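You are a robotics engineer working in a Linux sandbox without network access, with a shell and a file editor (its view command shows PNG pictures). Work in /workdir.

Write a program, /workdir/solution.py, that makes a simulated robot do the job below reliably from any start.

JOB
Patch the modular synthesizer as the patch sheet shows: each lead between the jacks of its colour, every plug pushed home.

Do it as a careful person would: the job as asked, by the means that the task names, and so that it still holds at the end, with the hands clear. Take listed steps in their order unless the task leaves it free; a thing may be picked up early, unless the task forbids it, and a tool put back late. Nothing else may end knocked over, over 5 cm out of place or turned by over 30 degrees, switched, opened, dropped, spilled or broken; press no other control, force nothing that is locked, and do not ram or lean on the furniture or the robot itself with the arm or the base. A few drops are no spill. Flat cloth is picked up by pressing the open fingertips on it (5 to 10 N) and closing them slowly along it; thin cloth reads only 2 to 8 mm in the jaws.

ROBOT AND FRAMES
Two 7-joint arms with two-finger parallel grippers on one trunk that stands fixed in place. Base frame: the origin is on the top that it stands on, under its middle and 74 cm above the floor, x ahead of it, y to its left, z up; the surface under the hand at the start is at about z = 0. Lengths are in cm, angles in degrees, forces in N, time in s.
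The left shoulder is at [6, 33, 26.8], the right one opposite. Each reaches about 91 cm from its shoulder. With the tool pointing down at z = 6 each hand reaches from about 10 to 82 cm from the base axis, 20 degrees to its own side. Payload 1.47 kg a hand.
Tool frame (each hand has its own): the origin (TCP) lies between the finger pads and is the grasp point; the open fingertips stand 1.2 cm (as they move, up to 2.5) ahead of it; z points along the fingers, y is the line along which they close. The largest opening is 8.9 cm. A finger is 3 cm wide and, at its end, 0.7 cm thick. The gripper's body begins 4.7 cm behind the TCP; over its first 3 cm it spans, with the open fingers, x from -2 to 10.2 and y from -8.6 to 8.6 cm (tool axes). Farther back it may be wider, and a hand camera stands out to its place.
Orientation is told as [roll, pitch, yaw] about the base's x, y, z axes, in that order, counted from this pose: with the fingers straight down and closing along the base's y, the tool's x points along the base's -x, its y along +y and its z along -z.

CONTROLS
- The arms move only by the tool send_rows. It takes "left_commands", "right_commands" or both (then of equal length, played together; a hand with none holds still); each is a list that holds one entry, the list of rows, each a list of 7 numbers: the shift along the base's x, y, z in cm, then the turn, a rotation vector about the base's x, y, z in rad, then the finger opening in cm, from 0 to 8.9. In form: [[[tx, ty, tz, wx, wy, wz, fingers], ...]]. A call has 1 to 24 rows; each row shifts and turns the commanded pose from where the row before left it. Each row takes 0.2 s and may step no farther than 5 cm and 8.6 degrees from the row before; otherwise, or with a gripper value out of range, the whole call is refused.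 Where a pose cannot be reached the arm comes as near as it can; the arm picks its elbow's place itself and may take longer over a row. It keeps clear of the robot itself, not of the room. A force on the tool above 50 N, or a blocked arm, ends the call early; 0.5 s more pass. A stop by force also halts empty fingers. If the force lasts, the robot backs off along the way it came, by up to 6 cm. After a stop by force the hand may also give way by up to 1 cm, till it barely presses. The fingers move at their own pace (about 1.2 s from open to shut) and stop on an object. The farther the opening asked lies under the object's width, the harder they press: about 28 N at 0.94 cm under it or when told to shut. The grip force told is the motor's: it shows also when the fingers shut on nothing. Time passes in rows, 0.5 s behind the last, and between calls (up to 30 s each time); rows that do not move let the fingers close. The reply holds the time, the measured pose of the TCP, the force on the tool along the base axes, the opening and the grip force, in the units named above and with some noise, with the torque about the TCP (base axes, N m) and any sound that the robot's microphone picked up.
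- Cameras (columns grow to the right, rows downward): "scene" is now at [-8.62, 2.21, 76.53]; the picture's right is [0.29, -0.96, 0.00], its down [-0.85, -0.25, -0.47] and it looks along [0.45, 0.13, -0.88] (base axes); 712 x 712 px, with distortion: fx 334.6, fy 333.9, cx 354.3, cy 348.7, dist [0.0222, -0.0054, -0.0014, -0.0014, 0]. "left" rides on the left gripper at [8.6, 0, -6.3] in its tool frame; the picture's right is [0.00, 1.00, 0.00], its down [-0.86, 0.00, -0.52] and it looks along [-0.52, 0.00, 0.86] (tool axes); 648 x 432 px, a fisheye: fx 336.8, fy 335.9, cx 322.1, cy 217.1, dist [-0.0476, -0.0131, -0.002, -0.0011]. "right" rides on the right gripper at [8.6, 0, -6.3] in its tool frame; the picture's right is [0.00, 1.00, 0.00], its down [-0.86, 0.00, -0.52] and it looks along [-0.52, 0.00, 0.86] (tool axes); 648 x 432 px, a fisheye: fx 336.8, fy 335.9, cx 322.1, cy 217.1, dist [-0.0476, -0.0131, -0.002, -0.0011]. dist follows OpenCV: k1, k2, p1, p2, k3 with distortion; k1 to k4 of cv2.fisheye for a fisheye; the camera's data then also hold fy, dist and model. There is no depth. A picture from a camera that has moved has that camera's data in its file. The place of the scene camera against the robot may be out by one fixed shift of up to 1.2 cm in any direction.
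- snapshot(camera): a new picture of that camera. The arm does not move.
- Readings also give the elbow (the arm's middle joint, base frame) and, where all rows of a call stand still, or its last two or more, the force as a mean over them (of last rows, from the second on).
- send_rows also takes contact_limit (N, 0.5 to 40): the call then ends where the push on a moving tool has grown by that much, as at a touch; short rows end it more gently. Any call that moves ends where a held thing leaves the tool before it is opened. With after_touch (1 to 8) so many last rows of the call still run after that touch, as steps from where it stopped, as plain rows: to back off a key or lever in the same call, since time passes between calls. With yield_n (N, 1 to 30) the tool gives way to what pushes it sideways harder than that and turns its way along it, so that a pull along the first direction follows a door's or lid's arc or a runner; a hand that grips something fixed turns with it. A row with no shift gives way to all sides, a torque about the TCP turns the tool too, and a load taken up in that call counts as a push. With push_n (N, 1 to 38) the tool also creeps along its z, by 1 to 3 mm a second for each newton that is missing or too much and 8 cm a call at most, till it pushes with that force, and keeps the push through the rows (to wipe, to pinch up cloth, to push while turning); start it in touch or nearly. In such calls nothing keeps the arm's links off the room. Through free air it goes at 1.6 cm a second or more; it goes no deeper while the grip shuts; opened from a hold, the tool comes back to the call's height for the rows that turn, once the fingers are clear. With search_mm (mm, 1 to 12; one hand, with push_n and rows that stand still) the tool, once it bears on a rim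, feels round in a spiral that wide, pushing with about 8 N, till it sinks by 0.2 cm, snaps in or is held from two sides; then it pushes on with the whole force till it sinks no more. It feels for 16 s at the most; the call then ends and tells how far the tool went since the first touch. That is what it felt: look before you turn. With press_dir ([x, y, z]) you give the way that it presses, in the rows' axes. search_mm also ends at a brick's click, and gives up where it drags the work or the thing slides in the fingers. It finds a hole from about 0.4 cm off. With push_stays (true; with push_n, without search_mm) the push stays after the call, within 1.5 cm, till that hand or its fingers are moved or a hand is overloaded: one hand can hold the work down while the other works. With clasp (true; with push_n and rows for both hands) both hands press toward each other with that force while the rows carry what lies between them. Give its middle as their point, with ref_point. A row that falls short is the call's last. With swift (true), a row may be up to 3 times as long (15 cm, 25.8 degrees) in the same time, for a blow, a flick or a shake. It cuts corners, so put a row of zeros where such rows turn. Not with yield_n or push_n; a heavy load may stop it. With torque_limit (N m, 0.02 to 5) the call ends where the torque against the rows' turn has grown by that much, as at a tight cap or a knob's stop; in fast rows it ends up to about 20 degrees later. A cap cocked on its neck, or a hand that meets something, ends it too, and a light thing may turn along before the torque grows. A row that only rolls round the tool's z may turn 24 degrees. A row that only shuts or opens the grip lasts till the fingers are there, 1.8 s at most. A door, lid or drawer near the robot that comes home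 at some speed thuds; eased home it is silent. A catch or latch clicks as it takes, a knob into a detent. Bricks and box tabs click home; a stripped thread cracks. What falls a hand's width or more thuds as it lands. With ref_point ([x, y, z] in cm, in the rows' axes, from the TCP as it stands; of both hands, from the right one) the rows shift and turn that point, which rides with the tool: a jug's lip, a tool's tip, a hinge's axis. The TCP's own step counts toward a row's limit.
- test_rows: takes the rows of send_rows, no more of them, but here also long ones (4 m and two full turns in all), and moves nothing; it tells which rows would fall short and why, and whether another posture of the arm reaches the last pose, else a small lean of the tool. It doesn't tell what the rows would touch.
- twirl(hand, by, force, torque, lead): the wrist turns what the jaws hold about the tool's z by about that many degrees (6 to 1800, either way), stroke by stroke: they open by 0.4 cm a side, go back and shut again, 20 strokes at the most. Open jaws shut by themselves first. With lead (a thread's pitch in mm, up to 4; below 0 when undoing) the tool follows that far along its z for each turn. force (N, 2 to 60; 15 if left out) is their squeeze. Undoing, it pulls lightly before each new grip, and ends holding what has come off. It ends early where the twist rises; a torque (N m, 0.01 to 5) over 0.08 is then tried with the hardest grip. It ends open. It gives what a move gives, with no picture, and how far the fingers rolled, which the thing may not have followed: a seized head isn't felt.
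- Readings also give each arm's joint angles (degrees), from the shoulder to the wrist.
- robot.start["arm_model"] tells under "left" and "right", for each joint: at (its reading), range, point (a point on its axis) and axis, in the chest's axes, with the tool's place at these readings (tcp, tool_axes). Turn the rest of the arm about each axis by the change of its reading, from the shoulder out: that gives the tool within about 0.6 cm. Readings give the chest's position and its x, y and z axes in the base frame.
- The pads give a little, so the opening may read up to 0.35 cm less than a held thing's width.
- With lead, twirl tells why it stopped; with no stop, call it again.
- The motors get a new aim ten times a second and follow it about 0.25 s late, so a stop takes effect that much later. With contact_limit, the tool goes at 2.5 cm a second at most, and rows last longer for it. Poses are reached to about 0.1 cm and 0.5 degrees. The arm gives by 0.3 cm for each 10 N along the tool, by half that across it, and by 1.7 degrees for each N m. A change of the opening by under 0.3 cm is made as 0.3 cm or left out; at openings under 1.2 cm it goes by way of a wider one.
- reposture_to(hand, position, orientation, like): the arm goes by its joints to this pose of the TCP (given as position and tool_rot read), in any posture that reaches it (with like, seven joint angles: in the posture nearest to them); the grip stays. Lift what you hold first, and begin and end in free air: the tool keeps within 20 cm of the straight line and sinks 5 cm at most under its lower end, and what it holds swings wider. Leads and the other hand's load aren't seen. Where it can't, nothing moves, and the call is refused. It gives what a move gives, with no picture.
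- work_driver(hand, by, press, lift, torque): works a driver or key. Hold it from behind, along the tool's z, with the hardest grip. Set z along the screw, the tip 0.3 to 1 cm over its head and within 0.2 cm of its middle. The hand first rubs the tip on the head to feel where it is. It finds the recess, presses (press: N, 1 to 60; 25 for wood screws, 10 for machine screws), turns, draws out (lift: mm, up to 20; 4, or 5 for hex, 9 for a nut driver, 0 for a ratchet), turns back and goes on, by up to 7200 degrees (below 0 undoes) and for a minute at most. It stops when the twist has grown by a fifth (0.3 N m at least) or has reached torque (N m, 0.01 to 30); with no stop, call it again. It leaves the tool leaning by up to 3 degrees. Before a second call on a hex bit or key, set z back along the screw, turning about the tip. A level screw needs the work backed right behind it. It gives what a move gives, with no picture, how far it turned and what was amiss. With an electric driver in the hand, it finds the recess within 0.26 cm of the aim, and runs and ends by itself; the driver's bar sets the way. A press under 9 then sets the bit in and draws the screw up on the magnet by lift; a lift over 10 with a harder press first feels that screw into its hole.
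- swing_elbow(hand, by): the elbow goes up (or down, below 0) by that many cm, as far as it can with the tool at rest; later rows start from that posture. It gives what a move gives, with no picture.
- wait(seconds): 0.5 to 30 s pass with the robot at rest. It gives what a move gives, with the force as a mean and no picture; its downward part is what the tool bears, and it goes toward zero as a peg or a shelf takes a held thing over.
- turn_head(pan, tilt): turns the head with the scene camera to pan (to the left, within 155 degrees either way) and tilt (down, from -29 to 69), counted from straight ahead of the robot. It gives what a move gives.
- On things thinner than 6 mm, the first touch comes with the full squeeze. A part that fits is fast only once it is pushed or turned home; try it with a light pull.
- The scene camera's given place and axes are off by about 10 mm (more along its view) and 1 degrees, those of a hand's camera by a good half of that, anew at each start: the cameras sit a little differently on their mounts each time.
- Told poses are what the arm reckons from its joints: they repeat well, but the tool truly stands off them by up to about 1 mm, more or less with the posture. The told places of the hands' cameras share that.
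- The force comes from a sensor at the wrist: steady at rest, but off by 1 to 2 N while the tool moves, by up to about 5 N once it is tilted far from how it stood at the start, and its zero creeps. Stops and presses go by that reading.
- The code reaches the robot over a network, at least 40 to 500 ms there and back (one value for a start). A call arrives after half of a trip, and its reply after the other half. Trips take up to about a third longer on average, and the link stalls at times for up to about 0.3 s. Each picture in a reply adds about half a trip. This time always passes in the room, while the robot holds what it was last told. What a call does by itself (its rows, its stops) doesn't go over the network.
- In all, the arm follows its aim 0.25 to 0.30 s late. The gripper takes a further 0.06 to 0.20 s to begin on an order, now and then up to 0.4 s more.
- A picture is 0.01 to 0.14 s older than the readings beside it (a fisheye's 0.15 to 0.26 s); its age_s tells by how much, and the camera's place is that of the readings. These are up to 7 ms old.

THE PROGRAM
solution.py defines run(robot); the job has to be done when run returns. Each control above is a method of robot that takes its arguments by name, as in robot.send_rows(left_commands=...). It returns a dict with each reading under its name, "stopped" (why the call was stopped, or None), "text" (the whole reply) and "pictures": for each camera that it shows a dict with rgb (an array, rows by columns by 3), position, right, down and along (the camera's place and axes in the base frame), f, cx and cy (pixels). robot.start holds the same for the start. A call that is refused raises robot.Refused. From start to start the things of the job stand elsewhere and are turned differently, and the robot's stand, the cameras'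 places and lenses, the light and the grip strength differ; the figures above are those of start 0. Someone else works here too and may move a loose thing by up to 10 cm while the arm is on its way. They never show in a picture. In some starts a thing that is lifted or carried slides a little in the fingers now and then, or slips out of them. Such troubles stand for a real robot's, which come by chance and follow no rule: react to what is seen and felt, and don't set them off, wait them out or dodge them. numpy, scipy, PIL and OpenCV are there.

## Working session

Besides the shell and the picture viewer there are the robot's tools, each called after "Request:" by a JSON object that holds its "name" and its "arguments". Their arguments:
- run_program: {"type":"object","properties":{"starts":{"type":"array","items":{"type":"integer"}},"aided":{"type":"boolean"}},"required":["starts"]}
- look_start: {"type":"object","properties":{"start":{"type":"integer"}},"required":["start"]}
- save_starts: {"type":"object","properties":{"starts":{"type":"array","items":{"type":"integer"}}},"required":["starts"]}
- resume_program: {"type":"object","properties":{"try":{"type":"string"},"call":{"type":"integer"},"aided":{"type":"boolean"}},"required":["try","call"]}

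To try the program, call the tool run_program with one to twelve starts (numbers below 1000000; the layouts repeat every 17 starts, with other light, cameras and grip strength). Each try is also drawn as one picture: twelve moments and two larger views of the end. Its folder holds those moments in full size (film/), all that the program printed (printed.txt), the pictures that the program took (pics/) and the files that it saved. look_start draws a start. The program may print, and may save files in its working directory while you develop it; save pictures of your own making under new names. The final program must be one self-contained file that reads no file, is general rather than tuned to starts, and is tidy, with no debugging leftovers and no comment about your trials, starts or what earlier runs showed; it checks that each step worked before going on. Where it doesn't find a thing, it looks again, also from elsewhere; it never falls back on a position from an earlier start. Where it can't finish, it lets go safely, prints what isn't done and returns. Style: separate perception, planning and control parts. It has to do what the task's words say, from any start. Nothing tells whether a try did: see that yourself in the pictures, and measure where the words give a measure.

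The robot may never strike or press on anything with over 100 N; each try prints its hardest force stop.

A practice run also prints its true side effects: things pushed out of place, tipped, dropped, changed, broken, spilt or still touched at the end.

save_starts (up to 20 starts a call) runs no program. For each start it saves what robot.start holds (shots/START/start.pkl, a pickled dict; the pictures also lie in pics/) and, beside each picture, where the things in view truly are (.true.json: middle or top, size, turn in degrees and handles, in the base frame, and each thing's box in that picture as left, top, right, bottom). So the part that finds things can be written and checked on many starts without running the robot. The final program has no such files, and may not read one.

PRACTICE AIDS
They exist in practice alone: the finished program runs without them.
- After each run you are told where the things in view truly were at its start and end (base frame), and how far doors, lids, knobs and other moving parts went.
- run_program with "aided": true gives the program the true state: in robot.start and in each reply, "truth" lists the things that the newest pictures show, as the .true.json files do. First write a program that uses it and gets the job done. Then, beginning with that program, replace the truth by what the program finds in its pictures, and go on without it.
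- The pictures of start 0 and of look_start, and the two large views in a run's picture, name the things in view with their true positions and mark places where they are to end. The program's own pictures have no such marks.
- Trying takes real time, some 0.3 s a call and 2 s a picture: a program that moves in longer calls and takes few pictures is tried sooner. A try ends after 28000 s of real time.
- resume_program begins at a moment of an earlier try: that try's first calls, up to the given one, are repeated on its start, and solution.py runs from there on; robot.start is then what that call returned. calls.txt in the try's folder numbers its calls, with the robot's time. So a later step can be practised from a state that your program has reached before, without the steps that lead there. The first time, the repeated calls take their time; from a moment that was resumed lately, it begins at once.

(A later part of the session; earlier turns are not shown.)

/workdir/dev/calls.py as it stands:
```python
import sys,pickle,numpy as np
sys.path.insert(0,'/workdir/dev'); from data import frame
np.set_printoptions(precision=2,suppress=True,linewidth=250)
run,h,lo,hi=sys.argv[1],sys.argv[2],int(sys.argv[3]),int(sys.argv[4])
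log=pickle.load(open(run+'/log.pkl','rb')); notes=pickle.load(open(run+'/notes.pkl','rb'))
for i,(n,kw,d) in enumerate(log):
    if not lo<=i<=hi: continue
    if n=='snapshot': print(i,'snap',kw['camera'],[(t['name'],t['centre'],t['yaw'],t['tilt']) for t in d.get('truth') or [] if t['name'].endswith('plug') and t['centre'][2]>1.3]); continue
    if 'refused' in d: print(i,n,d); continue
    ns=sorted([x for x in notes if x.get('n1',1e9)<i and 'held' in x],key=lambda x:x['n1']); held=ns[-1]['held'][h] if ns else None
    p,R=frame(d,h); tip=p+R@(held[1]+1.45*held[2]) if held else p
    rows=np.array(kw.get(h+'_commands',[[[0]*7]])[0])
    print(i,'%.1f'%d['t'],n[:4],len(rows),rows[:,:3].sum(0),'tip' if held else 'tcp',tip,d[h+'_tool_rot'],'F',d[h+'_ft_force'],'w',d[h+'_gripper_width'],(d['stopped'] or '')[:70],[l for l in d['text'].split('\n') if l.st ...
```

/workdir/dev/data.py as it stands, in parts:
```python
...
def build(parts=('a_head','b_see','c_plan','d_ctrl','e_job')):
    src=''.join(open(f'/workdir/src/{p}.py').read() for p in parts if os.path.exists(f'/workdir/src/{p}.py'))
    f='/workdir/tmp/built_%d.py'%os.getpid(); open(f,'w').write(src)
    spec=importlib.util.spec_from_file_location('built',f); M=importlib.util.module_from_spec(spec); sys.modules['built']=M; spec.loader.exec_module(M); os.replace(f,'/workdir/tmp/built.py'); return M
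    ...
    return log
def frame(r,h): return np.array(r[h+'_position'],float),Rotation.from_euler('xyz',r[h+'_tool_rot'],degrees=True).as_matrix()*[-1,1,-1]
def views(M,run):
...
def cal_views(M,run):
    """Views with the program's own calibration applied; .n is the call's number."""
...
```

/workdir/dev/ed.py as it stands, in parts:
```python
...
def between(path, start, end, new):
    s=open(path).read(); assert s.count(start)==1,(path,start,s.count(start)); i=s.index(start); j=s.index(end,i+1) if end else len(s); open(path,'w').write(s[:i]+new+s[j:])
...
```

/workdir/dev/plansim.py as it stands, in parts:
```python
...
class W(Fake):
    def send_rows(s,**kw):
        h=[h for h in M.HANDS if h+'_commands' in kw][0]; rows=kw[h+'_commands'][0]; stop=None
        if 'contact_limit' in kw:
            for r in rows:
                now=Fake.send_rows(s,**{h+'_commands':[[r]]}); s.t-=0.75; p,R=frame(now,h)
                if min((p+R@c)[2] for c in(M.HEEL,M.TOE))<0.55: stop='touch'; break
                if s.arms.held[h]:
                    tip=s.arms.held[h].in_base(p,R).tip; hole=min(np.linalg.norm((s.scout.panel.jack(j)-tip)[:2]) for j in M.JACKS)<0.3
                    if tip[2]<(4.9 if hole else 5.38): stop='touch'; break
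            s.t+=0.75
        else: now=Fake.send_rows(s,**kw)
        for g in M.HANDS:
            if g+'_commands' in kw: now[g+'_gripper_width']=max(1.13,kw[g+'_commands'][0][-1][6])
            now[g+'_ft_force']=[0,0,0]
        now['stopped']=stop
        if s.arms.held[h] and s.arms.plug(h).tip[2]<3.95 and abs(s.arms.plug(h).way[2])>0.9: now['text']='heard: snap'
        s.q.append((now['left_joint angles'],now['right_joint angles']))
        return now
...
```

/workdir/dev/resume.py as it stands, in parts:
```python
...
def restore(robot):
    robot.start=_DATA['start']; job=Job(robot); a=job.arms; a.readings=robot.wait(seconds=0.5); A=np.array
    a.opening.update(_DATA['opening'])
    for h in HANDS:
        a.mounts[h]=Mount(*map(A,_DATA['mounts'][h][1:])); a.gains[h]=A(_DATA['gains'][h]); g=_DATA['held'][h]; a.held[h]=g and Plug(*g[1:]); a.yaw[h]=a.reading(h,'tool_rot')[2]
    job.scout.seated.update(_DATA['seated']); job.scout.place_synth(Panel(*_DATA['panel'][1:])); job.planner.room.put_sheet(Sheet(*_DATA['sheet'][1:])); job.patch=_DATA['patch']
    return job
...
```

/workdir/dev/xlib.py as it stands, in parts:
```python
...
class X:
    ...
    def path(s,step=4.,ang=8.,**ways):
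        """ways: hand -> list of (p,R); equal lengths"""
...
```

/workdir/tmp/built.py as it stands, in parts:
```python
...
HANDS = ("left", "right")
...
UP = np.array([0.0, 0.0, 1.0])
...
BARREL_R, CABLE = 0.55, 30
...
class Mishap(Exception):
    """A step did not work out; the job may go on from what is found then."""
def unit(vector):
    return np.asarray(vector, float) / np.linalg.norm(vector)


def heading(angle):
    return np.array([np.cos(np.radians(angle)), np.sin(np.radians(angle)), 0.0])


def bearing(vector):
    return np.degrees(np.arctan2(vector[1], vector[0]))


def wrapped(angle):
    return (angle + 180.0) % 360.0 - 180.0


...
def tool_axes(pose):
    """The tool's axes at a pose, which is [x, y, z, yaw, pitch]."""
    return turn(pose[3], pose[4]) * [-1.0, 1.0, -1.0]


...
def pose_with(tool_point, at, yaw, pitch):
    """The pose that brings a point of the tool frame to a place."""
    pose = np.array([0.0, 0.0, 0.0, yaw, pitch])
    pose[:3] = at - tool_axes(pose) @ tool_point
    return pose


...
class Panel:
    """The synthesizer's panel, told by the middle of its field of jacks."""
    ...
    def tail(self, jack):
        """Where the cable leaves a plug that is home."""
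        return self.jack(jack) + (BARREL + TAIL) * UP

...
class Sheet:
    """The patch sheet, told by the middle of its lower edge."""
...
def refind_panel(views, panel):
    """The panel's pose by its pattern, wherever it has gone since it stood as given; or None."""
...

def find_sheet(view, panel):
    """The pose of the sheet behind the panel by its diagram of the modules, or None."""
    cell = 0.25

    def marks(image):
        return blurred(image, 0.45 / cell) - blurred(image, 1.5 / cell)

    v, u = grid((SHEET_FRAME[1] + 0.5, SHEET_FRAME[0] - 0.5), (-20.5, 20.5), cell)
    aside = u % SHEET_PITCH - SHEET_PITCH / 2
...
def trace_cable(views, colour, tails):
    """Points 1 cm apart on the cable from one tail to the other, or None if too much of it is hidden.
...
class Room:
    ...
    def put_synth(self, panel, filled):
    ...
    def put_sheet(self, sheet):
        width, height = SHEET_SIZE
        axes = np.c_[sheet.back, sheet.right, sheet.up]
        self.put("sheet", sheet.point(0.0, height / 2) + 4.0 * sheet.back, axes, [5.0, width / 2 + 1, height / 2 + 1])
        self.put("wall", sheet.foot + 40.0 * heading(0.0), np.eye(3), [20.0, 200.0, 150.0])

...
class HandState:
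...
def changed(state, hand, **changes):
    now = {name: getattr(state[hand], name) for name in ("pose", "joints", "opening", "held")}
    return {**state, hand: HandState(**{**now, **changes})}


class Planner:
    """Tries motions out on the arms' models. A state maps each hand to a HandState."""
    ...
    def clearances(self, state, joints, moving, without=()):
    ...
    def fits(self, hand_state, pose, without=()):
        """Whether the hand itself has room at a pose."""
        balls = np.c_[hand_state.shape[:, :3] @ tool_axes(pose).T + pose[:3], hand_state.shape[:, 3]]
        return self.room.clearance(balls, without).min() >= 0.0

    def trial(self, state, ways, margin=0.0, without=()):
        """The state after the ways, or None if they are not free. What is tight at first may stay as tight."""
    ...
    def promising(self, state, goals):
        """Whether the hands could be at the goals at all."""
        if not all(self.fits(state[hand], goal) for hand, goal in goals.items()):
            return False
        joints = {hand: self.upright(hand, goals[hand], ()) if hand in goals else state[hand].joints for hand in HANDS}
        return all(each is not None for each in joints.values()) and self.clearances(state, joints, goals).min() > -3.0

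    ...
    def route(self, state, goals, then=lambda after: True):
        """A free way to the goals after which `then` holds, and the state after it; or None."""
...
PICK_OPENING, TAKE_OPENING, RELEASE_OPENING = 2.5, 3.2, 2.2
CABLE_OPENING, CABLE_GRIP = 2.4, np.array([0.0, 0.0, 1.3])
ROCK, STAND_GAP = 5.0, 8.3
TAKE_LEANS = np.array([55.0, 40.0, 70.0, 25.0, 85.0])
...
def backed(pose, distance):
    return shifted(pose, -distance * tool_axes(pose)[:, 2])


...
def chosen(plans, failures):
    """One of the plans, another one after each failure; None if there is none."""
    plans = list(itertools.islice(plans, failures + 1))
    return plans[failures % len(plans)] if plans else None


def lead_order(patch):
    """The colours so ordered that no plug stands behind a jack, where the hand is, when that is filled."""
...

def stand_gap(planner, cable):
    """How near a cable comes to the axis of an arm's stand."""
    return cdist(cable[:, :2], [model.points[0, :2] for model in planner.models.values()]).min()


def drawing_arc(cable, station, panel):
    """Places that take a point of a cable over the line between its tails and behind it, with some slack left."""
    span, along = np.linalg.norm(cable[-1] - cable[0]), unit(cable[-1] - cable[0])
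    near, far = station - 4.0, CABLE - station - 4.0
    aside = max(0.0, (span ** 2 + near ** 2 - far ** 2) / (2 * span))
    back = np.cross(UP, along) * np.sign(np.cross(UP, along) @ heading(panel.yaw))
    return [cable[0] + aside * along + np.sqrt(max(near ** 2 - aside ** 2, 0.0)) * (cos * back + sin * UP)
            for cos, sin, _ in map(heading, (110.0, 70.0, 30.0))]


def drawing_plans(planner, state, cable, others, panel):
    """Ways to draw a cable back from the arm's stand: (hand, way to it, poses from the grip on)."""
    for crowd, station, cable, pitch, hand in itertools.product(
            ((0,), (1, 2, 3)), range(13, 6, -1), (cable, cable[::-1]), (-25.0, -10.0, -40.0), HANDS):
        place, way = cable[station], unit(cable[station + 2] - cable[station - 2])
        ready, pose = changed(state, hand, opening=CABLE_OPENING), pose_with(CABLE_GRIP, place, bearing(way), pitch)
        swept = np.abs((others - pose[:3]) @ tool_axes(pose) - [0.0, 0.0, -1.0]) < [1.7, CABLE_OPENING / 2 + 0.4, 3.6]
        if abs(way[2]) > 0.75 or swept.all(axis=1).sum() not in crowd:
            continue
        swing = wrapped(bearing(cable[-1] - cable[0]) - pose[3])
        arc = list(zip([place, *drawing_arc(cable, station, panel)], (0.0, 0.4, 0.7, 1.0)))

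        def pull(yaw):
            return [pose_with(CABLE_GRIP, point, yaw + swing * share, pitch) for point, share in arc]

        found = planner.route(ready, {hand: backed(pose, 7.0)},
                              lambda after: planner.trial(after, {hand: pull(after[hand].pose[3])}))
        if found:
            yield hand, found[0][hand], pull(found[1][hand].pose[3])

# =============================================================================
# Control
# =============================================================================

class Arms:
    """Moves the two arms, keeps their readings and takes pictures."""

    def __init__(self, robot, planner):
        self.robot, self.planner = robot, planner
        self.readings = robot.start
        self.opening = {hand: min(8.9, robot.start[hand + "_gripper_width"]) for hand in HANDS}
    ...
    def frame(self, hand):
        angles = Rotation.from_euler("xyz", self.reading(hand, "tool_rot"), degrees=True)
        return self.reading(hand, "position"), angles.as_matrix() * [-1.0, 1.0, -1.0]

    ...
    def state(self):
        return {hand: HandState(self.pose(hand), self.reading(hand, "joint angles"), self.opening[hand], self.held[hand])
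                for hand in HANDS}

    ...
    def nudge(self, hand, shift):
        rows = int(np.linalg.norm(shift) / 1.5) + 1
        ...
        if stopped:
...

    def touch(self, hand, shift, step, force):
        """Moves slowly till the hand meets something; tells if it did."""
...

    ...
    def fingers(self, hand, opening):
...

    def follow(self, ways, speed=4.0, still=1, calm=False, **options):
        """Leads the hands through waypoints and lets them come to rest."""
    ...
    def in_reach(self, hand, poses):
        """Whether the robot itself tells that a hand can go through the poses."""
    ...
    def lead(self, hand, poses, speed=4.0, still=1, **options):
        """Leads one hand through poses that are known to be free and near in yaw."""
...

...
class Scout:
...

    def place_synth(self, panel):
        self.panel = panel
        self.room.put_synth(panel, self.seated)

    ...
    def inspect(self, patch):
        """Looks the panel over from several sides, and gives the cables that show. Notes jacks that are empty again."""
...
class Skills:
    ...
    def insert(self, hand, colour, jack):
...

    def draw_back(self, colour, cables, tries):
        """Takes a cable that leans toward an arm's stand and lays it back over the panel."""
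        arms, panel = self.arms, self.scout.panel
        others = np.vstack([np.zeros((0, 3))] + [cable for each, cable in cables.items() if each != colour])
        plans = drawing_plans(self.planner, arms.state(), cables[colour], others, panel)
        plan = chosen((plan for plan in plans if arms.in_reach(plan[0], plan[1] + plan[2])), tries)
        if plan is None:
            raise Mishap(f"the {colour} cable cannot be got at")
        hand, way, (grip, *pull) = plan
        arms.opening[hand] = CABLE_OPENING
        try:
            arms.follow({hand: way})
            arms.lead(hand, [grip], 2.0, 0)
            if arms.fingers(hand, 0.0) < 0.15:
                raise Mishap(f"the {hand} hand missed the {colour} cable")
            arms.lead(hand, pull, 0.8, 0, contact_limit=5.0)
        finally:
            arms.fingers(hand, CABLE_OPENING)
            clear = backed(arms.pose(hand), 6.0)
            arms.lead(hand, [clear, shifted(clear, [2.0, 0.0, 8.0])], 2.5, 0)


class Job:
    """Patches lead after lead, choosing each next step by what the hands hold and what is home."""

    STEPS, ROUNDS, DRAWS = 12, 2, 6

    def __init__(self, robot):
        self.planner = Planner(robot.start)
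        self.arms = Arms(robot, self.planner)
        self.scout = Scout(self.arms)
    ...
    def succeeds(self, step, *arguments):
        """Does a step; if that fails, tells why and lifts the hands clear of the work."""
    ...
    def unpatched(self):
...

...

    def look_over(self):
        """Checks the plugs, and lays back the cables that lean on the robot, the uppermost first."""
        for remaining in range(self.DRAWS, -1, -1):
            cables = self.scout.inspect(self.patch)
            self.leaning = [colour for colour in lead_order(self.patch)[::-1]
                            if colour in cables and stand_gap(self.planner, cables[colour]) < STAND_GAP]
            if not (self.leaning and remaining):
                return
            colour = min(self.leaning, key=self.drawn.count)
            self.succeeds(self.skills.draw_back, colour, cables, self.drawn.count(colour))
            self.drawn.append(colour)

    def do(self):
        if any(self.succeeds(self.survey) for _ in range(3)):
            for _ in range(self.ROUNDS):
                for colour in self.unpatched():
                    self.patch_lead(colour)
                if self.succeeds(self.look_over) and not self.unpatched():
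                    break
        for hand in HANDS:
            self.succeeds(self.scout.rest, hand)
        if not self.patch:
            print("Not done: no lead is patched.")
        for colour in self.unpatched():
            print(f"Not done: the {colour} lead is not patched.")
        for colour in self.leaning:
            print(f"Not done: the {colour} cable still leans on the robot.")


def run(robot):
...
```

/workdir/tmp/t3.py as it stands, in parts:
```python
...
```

View /workdir/tmp/m.png

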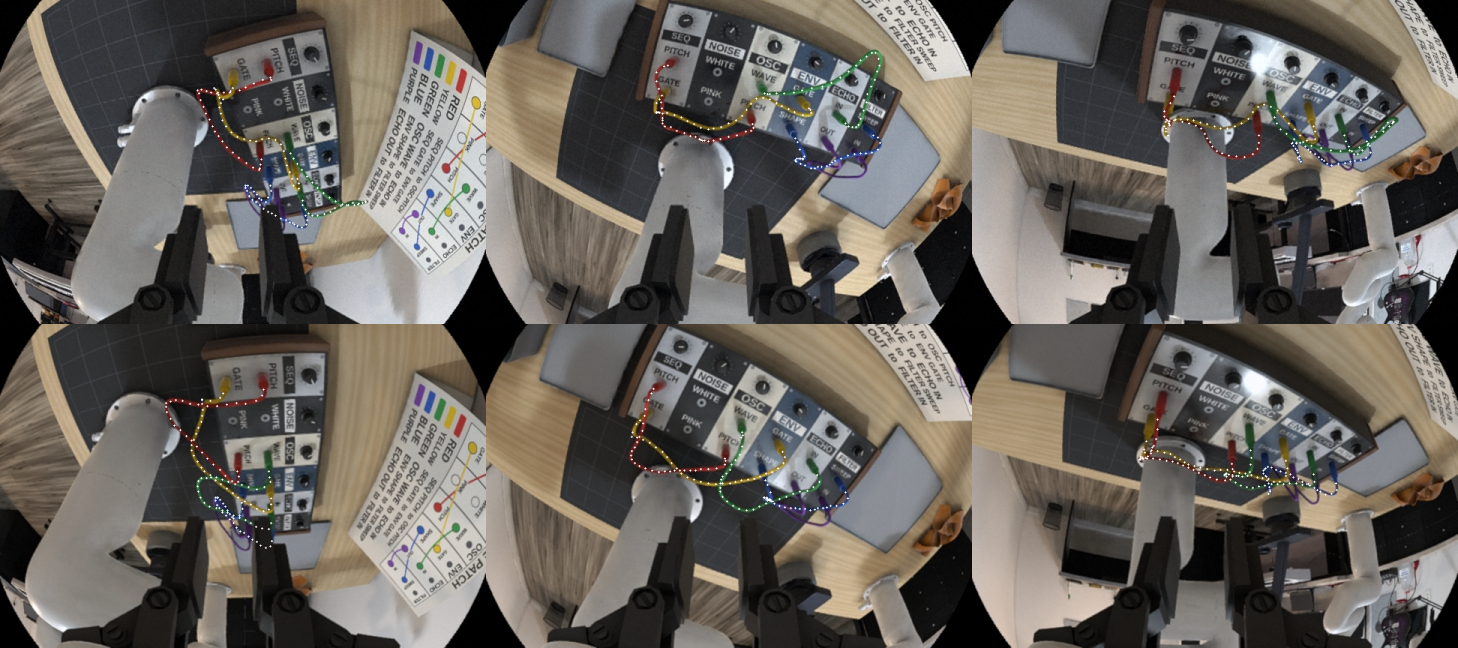

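```bash
cd /workdir; sed -i "s/    if 'refused' in d: print(i,n,d); continue/    if 'left_position' not in d: print(i,n,d.get('text',d)); continue/" dev/calls.py; python dev/calls.py runs/027_start75 left 313 318 | cut -c1-170; python tmp/t3.py runs/027_start75 1 red;  python dev/calls.py runs/027_start74 left 342 347 | cut -c1-170; python tmp/t3.py runs/027_start74 1 red
```

```text
313 test_rows every row is in reach
314 592.8 send 12 [-16.69  19.7  -11.39] tcp [16.11 42.14 14.55] [-0.2, -25.0, -134.7] F [-0.1, -0.9, -0.3] w 2.52  
315 594.9 send 6 [-2.07 -2.07 -6.31] tcp [14.13 40.08  8.27] [-0.2, -25.1, -134.7] F [-0.2, -0.7, -0.4] w 2.52  
316 596.4 send 1 [0. 0. 0.] tcp [14.13 40.08  8.28] [-0.2, -25.0, -134.7] F [-0.3, -0.7, -0.3] w 0.0  
317 598.0 send 1 [0. 0. 0.] tcp [14.13 40.08  8.27] [-0.2, -25.0, -134.7] F [-0.2, -0.8, -0.2] w 2.4  
318 600.5 send 8 [ 3.78  1.8  13.44] tcp [17.86 41.95 21.75] [0.3, -25.0, -135.0] F [-0.1, -0.9, -0.5] w 2.4  
red 8.3 [13.8 35.9  5.3]; yellow 9.7 [15.6 32.4  6.5]; green 10.7 [14.6 26.6  6.6]; blue 16.3 [16.6 20.6  5. ]; 
red
[[24.4 23.6 21.7 20.  18.1 16.4 14.8 13.6 13.5 14.4 15.7 17.1 18.3 19.5 20.7 20.8]
 [40.9 40.6 40.2 39.9 39.8 39.9 39.6 38.6 36.8 35.2 34.2 33.3 32.3 31.4 30.  29.8]
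 [ 9.  10.7 10.5  9.6  8.8  7.9  6.8  5.6  5.2  5.7  6.9  8.1  9.3 10.6 10.9  9. ]]
342 test_rows every row is in reach
343 621.0 send 11 [-14.7   17.59 -11.97] tcp [14.55 43.3  15.14] [0.0, -25.2, -144.4] F [0.8, 0.9, 0.3] w 2.36  
344 622.9 send 6 [-2.34 -1.74 -6.34] tcp [12.3  41.62  8.82] [0.2, -25.0, -144.0] F [0.5, 0.9, 0.5] w 2.36  
345 624.5 send 1 [0. 0. 0.] tcp [12.29 41.62  8.82] [0.1, -25.0, -144.0] F [0.8, 0.9, 0.7] w 0.0  
346 625.8 send 1 [0. 0. 0.] tcp [12.29 41.62  8.81] [0.1, -25.0, -144.0] F [0.6, 0.7, 0.3] w 2.39  
347 628.1 send 8 [ 4.05  1.49 13.44] tcp [16.3  43.09 22.19] [0.1, -24.9, -144.0] F [0.4, 0.8, 0.6] w 2.39  
red 7.8 [12.2 37.7  6.3]; yellow 9.6 [15.  36.3  7.3]; green 17.6 [23.6 32.1  9. ]; blue 15.6 [17.4 22.3  6. ]; 
red
[[21.2 20.5 18.7 16.8 14.9 13.2 11.6 11.4 12.2 13.4 14.6 15.8 17.2 18.6 19.5 19.7]
 [42.9 42.7 42.  41.4 41.3 41.6 41.1 39.4 37.7 36.9 36.2 35.4 34.4 33.  31.6 31.3]
 [ 9.  10.4 10.3 10.   9.3  8.6  7.5  6.3  6.3  7.6  9.1 10.4 11.5 11.7 10.8  8.9]]
```

```bash
cd /workdir; python - <<'E'
import sys; sys.path.insert(0,'dev'); from ed import *
sub(C,'''CABLE_OPENING, CABLE_GRIP = 2.4, np.array([0.0, 0.0, 1.3])
ROCK, STAND_GAP = 5.0, 8.3''','''CABLE_GRIP = np.array([0.0, 0.0, 1.2])
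ROCK, STAND_GAP = 5.0, 8.7''')
between(C,"def drawing_arc(cable, station, panel):",None,'''def drawing_arc(cable, station, panel):
    """Places that take a point of a cable over the line between its tails and behind it, with some slack left."""
    span, along = np.linalg.norm(cable[-1] - cable[0]), unit(cable[-1] - cable[0])
    near, far = max(station - 4.0, 0.65 * station), CABLE - station - 4.0
    aside = max(0.0, (span ** 2 + near ** 2 - far ** 2) / (2 * span))
    back = np.cross(UP, along) * np.sign(np.cross(UP, along) @ heading(panel.yaw))
    return [cable[0] + aside * along + np.sqrt(max(near ** 2 - aside ** 2, 0.0)) * (cos * back + sin * UP)
            for cos, sin, _ in map(heading, (110.0, 70.0, 30.0))]


def met_by_fingers(cables, pose, opening):
    """Whether any of the cables gets between the fingers, and whether any gets under them, on their way to a pose."""
    points = np.vstack([np.zeros((0, 3))] + [part for cable in cables for part in (cable, (cable[1:] + cable[:-1]) / 2)])
    along, across, ahead = ((points - pose[:3]) @ tool_axes(pose)).T
    beyond = np.abs(across)[(np.abs(along) < 1.9) & (ahead < 2.7)] - opening / 2
    return np.any(beyond < -0.4), np.any(np.abs(beyond - 0.45) < 0.85)


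def pinches(cable, others):
    """Ways to set the fingers over a cable, the best first: (cable from its nearer end, station, pose, opening).

    They are the better the farther along the cable they are, and the less they meet the other cables."""
    found = []
    for askew, pitch, opening, cable, station in itertools.product(
            (0.0, -25.0, 25.0), (-25.0, -10.0, -40.0), (3.2, 2.2), (cable, cable[::-1]), range(4, 14)):
        way = unit(cable[station + 2] - cable[station - 2])
        pose = pose_with(CABLE_GRIP, cable[station], bearing(way) + askew, pitch)
        if abs(way @ tool_axes(pose)[:, 2]) < 0.85 and not met_by_fingers([cable], pose, opening)[1]:
            found.append((np.dot(met_by_fingers(others, pose, opening), (5, 3)) - station, (cable, station, pose, opening)))
    return [pinch for _, pinch in sorted(found, key=lambda item: item[0])]


def drawing_plans(planner, state, cable, others, panel):
    """Ways to draw a cable back from the arm's stand: (hand, opening, way to it, poses from the grip on)."""
    for (cable, station, pose, opening), hand in itertools.product(pinches(cable, others), HANDS):
        swing = wrapped(bearing(cable[-1] - cable[0]) - pose[3])
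        arc = list(zip([cable[station], *drawing_arc(cable, station, panel)], (0.0, 0.4, 0.7, 1.0)))

        def pull(yaw):
            return [pose_with(CABLE_GRIP, point, yaw + swing * share, pose[4]) for point, share in arc]

        def can_pull(after):
            poses = pull(after[hand].pose[3])
            return planner.trial(after, {hand: poses + [backed(poses[-1], 13.0)]})

        ready = changed(state, hand, opening=opening)
        found = (stand_gap(planner, pose[None]) > 10.2 and all(planner.fits(ready[hand], each) for each in pull(pose[3]))
                 and planner.route(ready, {hand: backed(pose, 7.0)}, can_pull))
        if found:
            yield hand, opening, found[0][hand], pull(found[1][hand].pose[3])


def widest_opening(planner, state, hand):
    """How far a hand has room to open where it is."""
    joints = {each: state[each].joints for each in HANDS}
    return next((opening for opening in (7.0, 5.5, 4.0)
                 if planner.clearances(changed(state, hand, opening=opening), joints, [hand]).min() > 0.0), 2.2)
''')
sub(C,'''def stand_gap(planner, cable):
    """How near a cable comes to the axis of an arm's stand."""
    return cdist(cable[:, :2],''','''def stand_gap(planner, points):
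    """How near the points come to the axis of an arm's stand."""
    return cdist(points[:, :2],''')
between(E_,"    def draw_back(self, colour, cables, tries):","class Job:",'''    def drawing_plan(self, colour, cables, tries):
        others = [cable for each, cable in cables.items() if each != colour]
        plans = drawing_plans(self.planner, self.arms.state(), cables[colour], others, self.scout.panel)
        return chosen((plan for plan in plans if self.arms.in_reach(plan[0], plan[2] + plan[3])), 3 * tries)

    def leave_cable(self, hand, cable):
        """Opens wide and backs off by feel. A loop that clings to a finger is given slack, so that it drags nothing."""
        arms = self.arms
        arms.fingers(hand, widest_opening(self.planner, arms.state(), hand))
        for _ in range(5):
            place, axes = arms.frame(hand)
            way = unit(UP - axes[:, 2])
            if not arms.touch(hand, max(27.0 - place[2], 1.0) * way, 0.9, 2.5):
                return
            arms.nudge(hand, 2.0 * unit(((cable[0] + cable[-1]) / 2 - place) * [1.0, 1.0, 0.0]) - 0.5 * way)

    def draw_back(self, colour, cable, plan):
        """Takes a cable that leans toward an arm's stand and lays it back over the panel."""
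        arms = self.arms
        hand, arms.opening[hand], way, (grip, *pull) = plan
        arms.follow({hand: way})
        try:
            arms.lead(hand, [grip], 2.0, 0)
            if arms.fingers(hand, 0.0) < 0.15:
                raise Mishap(f"the {hand} hand missed the {colour} cable")
            arms.lead(hand, pull, 0.8, 0, contact_limit=3.5)
        finally:
            self.leave_cable(hand, cable)


''')
between(E_,"    def look_over(self):","    def do(self):",'''    def look_over(self):
        """Checks the plugs, and lays back the cables that lean toward the robot, the uppermost first."""
        for remaining in range(self.DRAWS, -1, -1):
            cables = self.scout.inspect(self.patch)
            self.leaning = [colour for colour in lead_order(self.patch)[::-1]
                            if colour in cables and stand_gap(self.planner, cables[colour]) < STAND_GAP]
            for colour in sorted(self.leaning, key=self.drawn.count) if remaining else ():
                plan = self.skills.drawing_plan(colour, cables, self.drawn.count(colour))
                if plan:
                    self.succeeds(self.skills.draw_back, colour, cables[colour], plan)
                    self.drawn.append(colour)
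                    break
            else:
                return

''')
sub(E_,'''print(f"Not done: the {colour} cable still leans on the robot.")''','''print(f"Not done: the {colour} cable may still touch the robot's stand.")''')
E
cat > tmp/t5.py <<'E'
import sys,time; sys.path.insert(0,'dev'); from data import *
np.set_printoptions(precision=1,suppress=True,linewidth=220)
M=build(); run=sys.argv[1]; V,notes,log=cal_views(M,run); n=[x for x in notes if x['name']=='inspect'][int(sys.argv[2])]
panel=M.Panel(*[x for x in notes if x['name']=='place_synth' and x['n0']<=n['n0']][-1]['args'][1][1:]); vs=[v for k,v in V.items() if n['n0']<k<=n['n1']]
panel=M.refind_panel(vs,panel)
C={c:M.trace_cable(vs,c,np.array([panel.tail(j) for j in js])) for c,js in PATCH.items()}; C={c:v for c,v in C.items() if v is not None}
P=M.Planner(log[0][2]); P.room.put_synth(panel,[j for js in PATCH.values() for j in js]); P.room.put_sheet(M.Sheet(*[x for x in notes if x['name']=='find_sheet' and x.get('out')][-1]['out'][1:]))
r=vs[-1].now; st={h:M.HandState(np.r_[r[h+'_position'],r[h+'_tool_rot'][2],r[h+'_tool_rot'][1]],np.array(r[h+'_joint angles']),2.2,None) for h in M.HANDS}
for c in C:
    g=M.stand_gap(P,C[c])
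    if g>9.3: continue
    t=time.time(); pl=list(M.itertools.islice(M.drawing_plans(P,st,C[c],[v for k,v in C.items() if k!=c],panel),4))
    print(run[-7:],sys.argv[2],c,round(g,1),'%.1fs'%(time.time()-t),len(M.pinches(C[c],[])),*['%s %s st%d %s'%(p[0][0],p[1],np.linalg.norm(C[c]-p[3][0][:3]-M.tool_axes(p[3][0])@M.CABLE_GRIP,axis=1).argmin(),p[3][0]) for p in pl[::3]])
E
for a in "027_start70 0" "027_start70 -1" "027_start74 0" "027_start74 -1" "027_start75 0" "027_start73 0" "027_start68 0" "024_start52 0" "024_start55 0" "024_start64 0"; do python tmp/t5.py runs/$a 2>&1 | tail -5 & done; wait
```

```text
start55 0 red 6.1 3.1s 217 l 3.2 st9 [ 16.7  34.5  15.4 192.  -25. ] l 2.2 st21 [ 14.5  26.9  16.5 155.6 -25. ]
start75 0 red 8.2 5.0s 128 l 3.2 st12 [ 14.5  40.1   8.8 207.1 -10. ] l 2.2 st11 [ 15.7  40.4   9.2 188.2 -25. ]
start75 0 yellow 9.2 6.3s 125 l 3.2 st8 [ 17.5  37.3   8.6 246.8 -25. ] l 2.2 st8 [ 17.4  37.    8.7 246.8 -10. ]
start70 -1 red 8.3 3.6s 50 l 3.2 st9 [ 13.8  45.8   8.  215.2 -10. ] l 3.2 st7 [ 15.4  46.    9.2 214.7 -10. ]
start70 -1 blue 8.3 9.9s 48 l 3.2 st22 [ 15.1  19.8   8.3 172.9 -10. ] l 3.2 st23 [ 15.9  19.8   8.9 183.6 -10. ]
start70 0 red 9.3 3.1s 78 l 3.2 st13 [ 10.5  45.3   6.2 231.6 -10. ] l 3.2 st12 [ 11.2  45.7   6.9 191.3 -10. ]
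start70 0 green 7.0 2.5s 182 l 2.2 st5 [ 18.2  36.9  13.1 150.7 -25. ] l 2.2 st6 [ 17.4  37.3  12.7 153.  -25. ]
start70 0 blue 8.7 10.3s 53 l 3.2 st22 [ 15.1  19.8   8.3 181.2 -10. ] l 3.2 st23 [ 15.8  20.1   8.9 185.  -10. ]
start68 0 red 8.3 20.8s 104 l 3.2 st12 [ 16.3  34.8   7.7 180.3 -25. ] l 3.2 st11 [ 16.8  35.1   8.3 194.6 -10. ]
start52 0 yellow 7.1 3.2s 197 l 3.2 st7 [ 15.3  43.7  10.  226.3 -25. ] l 3.2 st6 [ 15.   44.5  10.  250.4 -10. ]
start52 0 green 7.1 8.7s 197 l 2.2 st5 [ 19.5  35.8  13.  166.9 -40. ] l 2.2 st20 [ 15.3  28.5  12.9 115.8 -40. ]
start52 0 blue 9.2 8.2s 48 l 3.2 st22 [ 14.9  19.6   8.  174.2 -10. ] l 3.2 st23 [ 15.6  19.6   8.6 156.4 -10. ]
start73 0 red 6.5 3.2s 213 l 3.2 st12 [ 12.9  40.6  16.6 222.8 -25. ] l 2.2 st12 [ 13.1  40.8  16.5 222.8 -40. ]
start73 0 yellow 7.0 7.3s 173 l 3.2 st20 [ 15.7  25.8   9.8 154.2 -25. ] l 2.2 st20 [ 15.4  25.9   9.9 154.2 -10. ]
start73 0 green 8.8 10.4s 176 l 3.2 st17 [ 12.7  23.2  10.2 124.7 -25. ] l 2.2 st17 [ 12.6  23.4  10.3 124.7 -10. ]
start74 0 red 7.8 7.4s 110 l 3.2 st11 [ 11.9  43.6   8.5 194.9 -10. ] l 3.2 st8 [ 14.5  43.6  10.1 178.  -10. ]
start74 0 yellow 9.0 6.5s 78 l 3.2 st7 [ 13.7  42.1   8.3 249.6 -10. ] l 3.2 st7 [ 14.2  42.4   8.1 224.6 -40. ]
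start74 0 green 7.1 9.3s 206 l 3.2 st17 [ 14.7  27.5  15.5 141.5 -40. ] l 3.2 st18 [ 14.9  26.7  14.9 122.  -40. ]
start74 -1 red 8.1 24.6s 81 l 3.2 st23 [ 16.8  34.2  11.9 122.7 -25. ] l 3.2 st24 [ 17.4  34.   12.4 144.9 -10. ]
start64 0 red 6.3 3.2s 223 l 3.2 st12 [ 12.4  41.1  16.5 223.8 -25. ] l 2.2 st12 [ 12.6  41.3  16.4 223.8 -40. ]
start64 0 yellow 8.4 20.4s 97 l 3.2 st23 [ 21.1  28.1   8.7  98.  -10. ] l 3.2 st5 [ 14.6  40.   10.3 243.1 -10. ]
start64 0 green 8.2 7.1s 126 l 3.2 st18 [ 12.3  23.1   8.6 135.  -10. ] l 3.2 st18 [ 12.5  22.9   8.5 135.  -25. ]
```

```bash
cd /workdir; python dev/calls.py runs/027_start70 left 325 336 | cut -c1-170; cat >> tmp/t5.py <<'E'
if len(sys.argv)>3:
    c=sys.argv[3]; print(C[c][::2].T)
    for cab,s,pose,o in M.pinches(C[c],[v for k,v in C.items() if k!=c])[:400]:
        if M.stand_gap(P,pose[None])>10.2 and s>6: print(s,pose,o,round(M.stand_gap(P,pose[None]),1),bool(P.promising(M.changed(st,'left',opening=o),{'left':pose})),end=' | ')
E
python tmp/t5.py runs/027_start70 0 green | tail -4 | cut -c1-3000
```

```text
325 test_rows left hand would fall short: row 4 (row 4: the arm would meet the robot's body; short by 2.5 cm and 0.0 degrees; another posture of the arm reaches the last 
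326 test_rows left hand would fall short: row 4 (row 4: the arm would meet the robot's body; short by 1.5 cm and 0.0 degrees; another posture of the arm reaches the last 
327 test_rows left hand would fall short: row 4 (row 4: the arm would meet the robot's body; short by 1.3 cm and 0.0 degrees; another posture of the arm reaches the last 
328 test_rows left hand would fall short: row 4 (row 4: the arm would meet the robot's body; short by 0.9 cm and 0.0 degrees; another posture of the arm reaches the last 
329 test_rows left hand would fall short: row 4 (row 4: the arm would meet the robot's body; short by 2.0 cm and 0.0 degrees; another posture of the arm reaches the last 
330 test_rows every row is in reach
331 641.4 send 7 [-10.22  10.08  -7.  ] tcp [17.63 38.6  18.91] [0.0, -24.7, -179.3] F [0.0, 0.1, 0.0] w 2.49  
332 643.5 send 6 [-2.92 -0.04 -6.35] tcp [14.9  38.55 12.82] [0.4, -25.3, -179.5] F [-0.2, 0.9, 1.4] w 2.49  
333 645.1 send 1 [0. 0. 0.] tcp [14.89 38.55 12.81] [0.3, -25.3, -179.5] F [0.2, 0.3, 0.1] w 0.23  
334 650.9 send 19 [ 9.71 -1.87 -0.17] tcp [24.55 36.74 12.58] [-0.3, -24.7, -89.2] F [-0.3, 0.4, 0.3] w 0.23  
335 652.4 send 1 [0. 0. 0.] tcp [24.56 36.75 12.59] [-0.3, -24.6, -89.2] F [0.0, 0.4, 0.4] w 2.35  
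336 654.8 send 8 [ 1.97  2.5  13.46] tcp [26.56 39.17 26.07] [0.1, -24.6, -89.1] F [-0.2, 0.3, 0.5] w 2.35  
[[20.3 20.3 18.6 17.  15.1 13.2 12.6 12.6 13.5 14.6 14.9 15.7 16.5 17.8 19.5 20.5]
 [36.1 36.1 36.6 37.6 38.4 38.4 37.2 35.3 33.5 31.9 30.6 29.1 27.5 26.  25.  25. ]
 [ 9.  11.  11.9 11.6 11.5 11.8 13.1 13.8 14.  13.5 12.1 11.  10.2 10.3 10.5  9. ]]
7 [ 16.8  37.7  12.5 158.4 -40. ] 2.2 11.8 True | 7 [ 16.4  27.5  11.5 118.3 -40. ] 3.2 11.7 True | 9 [  14.7   38.6   12.5 -177.4  -25. ] 3.2 10.3 True | 9 [ 15.6  29.3  12.7 112.6 -25. ] 3.2 10.2 True | 9 [  14.7   38.6   12.5 -177.4  -25. ] 2.2 10.3 True | 9 [ 15.6  29.3  12.7 112.6 -25. ] 2.2 10.2 True | 9 [  14.9   38.6   12.4 -177.4  -40. ] 3.2 10.5 True | 9 [ 15.7  29.1  12.5 112.6 -40. ] 3.2 10.4 True | 9 [ 15.7  29.1  12.5 112.6 -40. ] 2.2 10.4 True | 9 [ 15.8  29.5  12.7 137.6 -25. ] 3.2 10.4 True | 9 [ 15.9  29.3  12.5 137.6 -40. ] 3.2 10.6 True | 8 [ 15.6  38.2  12.6 167.9 -25. ] 3.2 11.0 True | 8 [ 16.   28.6  12.1 117.8 -25. ] 3.2 10.9 True | 8 [ 15.6  38.2  12.6 167.9 -25. ] 2.2 11.0 True | 8 [ 16.   28.6  12.1 117.8 -25. ] 2.2 10.9 True | 8 [ 15.3  38.3  12.7 167.9 -10. ] 3.2 10.7 True | 8 [ 15.8  28.9  12.2 117.8 -10. ] 3.2 10.6 True | 8 [ 15.3  38.3  12.7 167.9 -10. ] 2.2 10.7 True | 8 [ 15.8  28.9  12.2 117.8 -10. ] 2.2 10.6 True | 8 [ 15.9  38.2  12.4 167.9 -40. ] 3.2 11.2 True | 8 [ 16.1  28.4  12.  117.8 -40. ] 3.2 11.1 True | 8 [ 15.9  38.2  12.4 167.9 -40. ] 2.2 11.2 True | 8 [ 16.1  28.4  12.  117.8 -40. ] 2.2 11.1 True | 8 [ 15.8  28.6  12.1  92.8 -25. ] 3.2 10.7 True | 8 [ 15.7  28.9  12.2  92.8 -10. ] 3.2 10.6 True | 8 [ 15.8  28.3  12.   92.8 -40. ] 3.2 10.8 True | 8 [ 16.1  28.8  12.1 142.8 -25. ] 3.2 11.0 True | 8 [ 15.9  28.9  12.2 142.8 -10. ] 3.2 10.7 True | 8 [ 16.3  28.6  12.  142.8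 -40. ] 3.2 11.2 False | 7 [ 16.5  37.8  12.6 158.4 -25. ] 3.2 11.6 True | 7 [ 16.3  27.8  11.7 118.3 -25. ] 3.2 11.5 True | 7 [ 16.5  37.8  12.6 158.4 -25. ] 2.2 11.6 True | 7 [ 16.3  27.8  11.7 118.3 -25. ] 2.2 11.5 True | 7 [ 16.3  37.9  12.7 158.4 -10. ] 3.2 11.4 True | 7 [ 16.1  28.   11.8 118.3 -10. ] 3.2 11.3 True | 7 [ 16.3  37.9  12.7 158.4 -10. ] 2.2 11.4 True | 7 [ 16.1  28.   11.8 118.3 -10. ] 2.2 11.3 True | 7 [ 16.8  37.7  12.5 158.4 -40. ] 3.2 11.8 True | 7 [ 16.4  27.5  11.5 118.3 -40. ] 2.2 11.7 True | 7 [ 16.   27.7  11.7  93.3 -25. ] 3.2 11.3 True | 7 [ 16.2  37.9  12.7 133.4 -10. ] 3.2 11.3 True | 7 [ 16.   28.   11.8  93.3 -10. ] 3.2 11.2 True | 7 [ 16.4  27.9  11.7 143.3 -25. ] 3.2 11.6 False | 7 [ 16.3  38.   12.7 183.4 -10. ] 3.2 11.4 True | 7 [ 16.2  28.1  11.8 143.3 -10. ] 3.2 11.3 False | 7 [ 16.6  27.7  11.5 143.3 -40. ] 3.2 11.8 True | 
```

```bash
cd /workdir; sed -i 's/opening), (5, 3)) - station/opening), (3.5, 1.0)) - station/' src/c_plan.py; for a in "027_start70 0" "027_start74 0" "024_start52 0" "024_start55 0" ; do python tmp/t5.py runs/$a 2>&1 | tail -5 & done; wait
cat > tmp/x.py <<'E'
def run(robot):
    job=restore(robot)
    job.succeeds(job.look_over)
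    for hand in HANDS: job.succeeds(job.scout.rest, hand)
    print(job.leaning, job.drawn, job.unpatched())
E
python dev/resume.py runs/027_start74 308 tmp/x.py
```

```text
start55 0 red 6.1 1.3s 217 l 3.2 st9 [ 16.7  34.5  15.4 192.  -25. ] l 2.2 st21 [ 14.5  26.9  16.5 155.6 -25. ]
start70 0 red 9.3 1.2s 78 l 3.2 st13 [ 10.5  45.3   6.2 231.6 -10. ] l 3.2 st12 [ 11.2  45.7   6.9 191.3 -10. ]
start70 0 green 7.0 0.8s 182 l 2.2 st7 [ 16.8  37.7  12.5 158.4 -40. ] l 2.2 st24 [ 16.8  27.   11.3 123.9 -25. ]
start70 0 blue 8.7 3.4s 53 l 3.2 st22 [ 15.1  19.8   8.3 181.2 -10. ] l 3.2 st23 [ 15.8  20.1   8.9 185.  -10. ]
start52 0 yellow 7.1 1.2s 197 l 3.2 st12 [ 13.6  39.9  11.9 253.5 -25. ] l 2.2 st12 [ 13.7  40.1  11.7 253.5 -40. ]
start52 0 green 7.1 2.5s 197 l 3.2 st20 [ 15.3  28.5  12.9 115.8 -40. ] l 3.2 st20 [ 15.3  28.8  13.1 140.8 -25. ]
start52 0 blue 9.2 3.3s 48 l 3.2 st22 [ 14.9  19.6   8.  174.2 -10. ] l 3.2 st23 [ 15.6  19.6   8.6 156.4 -10. ]
start74 0 red 7.8 3.2s 110 l 3.2 st11 [ 11.9  43.6   8.5 194.9 -10. ] l 3.2 st10 [ 12.7  43.7   9.2 187.4 -10. ]
start74 0 yellow 9.0 2.8s 78 l 3.2 st7 [ 13.7  42.1   8.3 249.6 -10. ] l 3.2 st7 [ 14.2  42.4   8.1 224.6 -40. ]
start74 0 green 7.1 3.8s 206 l 3.2 st17 [ 14.7  27.5  15.5 141.5 -40. ] l 3.2 st18 [ 14.9  26.7  14.9 122.  -40. ]
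```

Request:
{"name": "resume_program", "arguments": {"try": "027_start74", "call": 308}}

```text
start 74: the program ran to its end; ended at 681 s after 55 calls; force stops 0; side effects: none; picture: runs/033_start74/film.png
truly, at the start (base frame, cm): red patch lead middle [27.0, 65.7, 0.8]; red plug middle [17.2, 67.4, 1.1], turned -88.0 degrees; red plug middle [17.3, 63.4, 1.1], turned -88.0 degrees; yellow patch lead middle [27.3, 57.8, 0.8]; yellow plug middle [17.5, 59.4, 1.1], turned -88.0 degrees; yellow plug middle [17.6, 55.4, 1.1], turned -88.0 degrees; green patch lead middle [25.4, 6.5, 0.8]; green plug middle [15.7, 8.5, 1.1], turned -90.0 degrees; green plug middle [15.7, 4.5, 1.1], turned -90.0 degrees; blue patch lead middle [25.4, -1.5, 0.8]; blue plug middle [15.6, 0.5, 1.1], turned -90.0 degrees; blue plug middle [15.6, -3.5, 1.1], turned -90.0 degrees; purple patch lead middle [25.4, -9.5, 0.8]; purple plug middle [15.6, -7.5, 1.1], turned -90.0 degrees; purple plug middle [15.6, -11.5, 1.1], turned -90.0 degrees; patch sheet middle [53.1, 26.2, 13.3], turned -92.0 degrees
truly, at the end (base frame, cm): red patch lead middle [21.2, 40.5, 12.9]; red plug middle [16.9, 33.3, 6.4], turned -30.0 degrees; red plug middle [20.7, 44.5, 6.4], turned 106.0 degrees; yellow patch lead middle [17.6, 36.4, 9.6]; yellow plug middle [16.7, 44.4, 6.4], turned 105.0 degrees; yellow plug middle [21.1, 27.8, 6.4], turned -95.0 degrees; green patch lead middle [23.6, 27.0, 12.8]; green plug middle [20.9, 33.4, 6.4], turned -106.0 degrees; green plug middle [21.2, 22.3, 6.4], turned 76.0 degrees; blue patch lead middle [16.0, 22.6, 8.7]; blue plug middle [21.3, 16.8, 6.4], turned 75.0 degrees; blue plug middle [17.1, 27.8, 6.4], turned -174.0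 degrees; purple patch lead middle [13.8, 19.2, 6.4]; purple plug middle [17.3, 16.7, 6.4], turned 78.0 degrees; purple plug middle [17.2, 22.2, 6.5], turned -176.0 degrees; teal t-shirt middle [27.3, 83.2, 4.8], its own corners (two of the hem, then the upper outer ends) [[28.1, 73.8, 0.7], [25.4, 84.2, 0.6], [40.2, 75.1, 1.6], [21.3, 76.3, 0.5]], the middle of its top edge [30.5, 94.2, 0.9], 12% lying open
[] ['green', 'red'] []
cpu 34.9 t 681.0
```

```bash
cd /workdir; python dev/notes.py $(ls -d runs/* | tail -1) | grep -E "inspect|draw_back|follow_panel|leave" | cut -c1-150; python dev/resume.py runs/027_start70 311 tmp/x.py
```

```text
1 14 t550+18 inspect () -> {'red': 7.8, 'yellow': 8.9, 'green': 7.0, 'blue': 10.6}
14 14 t567+0 follow_panel () -> True
15 22 t567+33 draw_back (,green) -> None
20 22 t592+8 leave_cable (,left) -> None
22 34 t600+14 inspect () -> {'red': 7.7, 'yellow': 9.1, 'green': 14.9, 'blue': 10.9}
34 34 t614+0 follow_panel () -> True
35 42 t614+38 draw_back (,red) -> None
40 42 t645+8 leave_cable (,left) -> None
42 54 t652+14 inspect () -> {'red': 11.0, 'yellow': 10.5, 'green': 14.9, 'blue': 11.1}
54 54 t667+0 follow_panel () -> True
```

Request:
{"name": "resume_program", "arguments": {"try": "027_start70", "call": 311}}

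```text
start 70: the program ran to its end; ended at 915 s after 138 calls; force stops 0; side effects: none; picture: runs/034_start70/film.png
truly, at the start (base frame, cm): red patch lead middle [25.4, 65.5, 0.8]; red plug middle [15.6, 67.5, 1.1], turned -90.0 degrees; red plug middle [15.6, 63.5, 1.1], turned -90.0 degrees; yellow patch lead middle [25.4, 57.5, 0.8]; yellow plug middle [15.6, 59.5, 1.1], turned -90.0 degrees; yellow plug middle [15.6, 55.5, 1.1], turned -90.0 degrees; green patch lead middle [22.5, 6.6, 0.8]; green plug middle [12.7, 8.2, 1.1], turned -87.0 degrees; green plug middle [12.9, 4.2, 1.1], turned -87.0 degrees; blue patch lead middle [22.9, -1.4, 0.8]; blue plug middle [13.1, 0.2, 1.1], turned -87.0 degrees; blue plug middle [13.3, -3.8, 1.1], turned -87.0 degrees; purple patch lead middle [23.3, -9.3, 0.8]; purple plug middle [13.5, -7.8, 1.1], turned -87.0 degrees; purple plug middle [13.6, -11.8, 1.1], turned -87.0 degrees; orange polishing cloth middle [26.1, -28.4, 1.7], its own corners [[19.7, -22.3, 0.1], [17.1, -29.9, 0.6], [34.2, -30.6, 0.1], [30.6, -19.4, 0.1]], 26% lying open
truly, at the end (base frame, cm): red patch lead middle [14.8, 42.7, 6.2]; red plug middle [16.3, 36.0, 6.5], turned -28.0 degrees; red plug middle [20.1, 47.2, 6.4], turned 112.0 degrees; yellow patch lead middle [16.3, 39.7, 7.5]; yellow plug middle [16.1, 47.1, 6.5], turned 104.0 degrees; yellow plug middle [20.4, 30.5, 6.4], turned -96.0 degrees; green patch lead middle [18.5, 32.0, 12.2]; green plug middle [20.3, 36.1, 6.5], turned -99.0 degrees; green plug middle [20.5, 25.0, 6.4], turned 76.0 degrees; blue patch lead middle [14.7, 23.9, 7.2]; blue plug middle [20.6, 19.4, 6.5], turned 81.0 degrees; blue plug middle [16.4, 30.5, 6.4], turned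 -176.0 degrees; purple patch lead middle [13.2, 22.0, 6.6]; purple plug middle [16.6, 19.4, 6.6], turned 73.0 degrees; purple plug middle [16.5, 24.9, 6.5], turned -175.0 degrees; teal t-shirt middle [27.2, 83.2, 4.8], its own corners (two of the hem, then the upper outer ends) [[28.1, 73.8, 0.7], [25.3, 84.2, 0.6], [40.2, 75.1, 1.6], [21.3, 76.3, 0.5]], the middle of its top edge [30.5, 94.2, 0.9], 12% lying open
Mishap: stopped in row 10 (left hand): the force on the tool changed by as much as was asked; the commanded pose now lies on the row's line, as far along as the tool got
Mishap: stopped in row 4 (left hand): the force on the tool changed by as much as was asked; the commanded pose now lies on the row's line, as far along as the tool got
Mishap: stopped in row 3 (left hand): the force on the tool changed by as much as was asked; the commanded pose now lies on the row's line, as far along as the tool got
Mishap: stopped in row 12 (left hand): the force on the tool changed by as much as was asked; the commanded pose now lies on the row's line, as far along as the tool got
Mishap: stopped in row 2 (left hand): the force on the tool changed by as much as was asked; the commanded pose now lies on the row's line, as far along as the tool got
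Mishap: stopped in row 3 (left hand): the force on the tool changed by as much as was asked; the commanded pose now lies on the row's line, as far along as the tool got
['blue'] ['green', 'red', 'blue', 'green', 'red', 'blue'] []
cpu 94.6 t 914.8
```

```bash
cd /workdir; python dev/notes.py $(ls -d runs/* | tail -1) | grep -E "inspect|draw_back|follow_panel|leave" | cut -c1-150
```

```text
1 14 t598+19 inspect () -> {'red': 9.3, 'yellow': 9.1, 'green': 7.2, 'blue': 8.7}
14 14 t617+0 follow_panel () -> True
15 21 t617+30 draw_back (,green) -> Mishap("stopped in row 10 (left hand): the force on the tool changed by as much as was asked; the commanded pose n
19 21 t640+8 leave_cable (,left) -> None
21 33 t648+15 inspect () -> {'red': 8.3, 'yellow': 9.9, 'green': 7.1, 'blue': 8.5}
33 33 t663+0 follow_panel () -> True
34 40 t663+32 draw_back (,red) -> Mishap("stopped in row 4 (left hand): the force on the tool changed by as much as was asked; the commanded pose now 
38 40 t684+10 leave_cable (,left) -> None
40 52 t694+15 inspect () -> {'red': 8.7, 'yellow': 10.1, 'green': 7.1, 'blue': 8.4}
52 52 t709+0 follow_panel () -> True
53 59 t709+31 draw_back (,blue) -> Mishap("stopped in row 3 (left hand): the force on the tool changed by as much as was asked; the commanded pose now
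57 59 t730+10 leave_cable (,left) -> None
59 71 t740+16 inspect () -> {'red': 8.9, 'yellow': 10.0, 'green': 7.1, 'blue': 8.4}
71 71 t756+0 follow_panel () -> True
75 81 t756+33 draw_back (,green) -> Mishap("stopped in row 12 (left hand): the force on the tool changed by as much as was asked; the commanded pose n
79 81 t781+8 leave_cable (,left) -> None
81 93 t789+15 inspect () -> {'red': 8.5, 'yellow': 10.0, 'green': 9.7, 'blue': 8.4}
93 93 t804+0 follow_panel () -> True
97 103 t804+32 draw_back (,red) -> Mishap("stopped in row 2 (left hand): the force on the tool changed by as much as was asked; the commanded pose now
101 103 t826+10 leave_cable (,left) -> None
103 115 t835+15 inspect () -> {'red': 9.6, 'yellow': 10.2, 'green': 9.7, 'blue': 8.6}
115 115 t850+0 follow_panel () -> True
119 125 t850+34 draw_back (,blue) -> Mishap("stopped in row 3 (left hand): the force on the tool changed by as much as was asked; the commanded pose n
123 125 t874+10 leave_cable (,left) -> None
125 137 t884+16 inspect () -> {'red': 9.6, 'yellow': 10.1, 'green': 9.5, 'blue': 8.6}
137 137 t899+0 follow_panel () -> True
```

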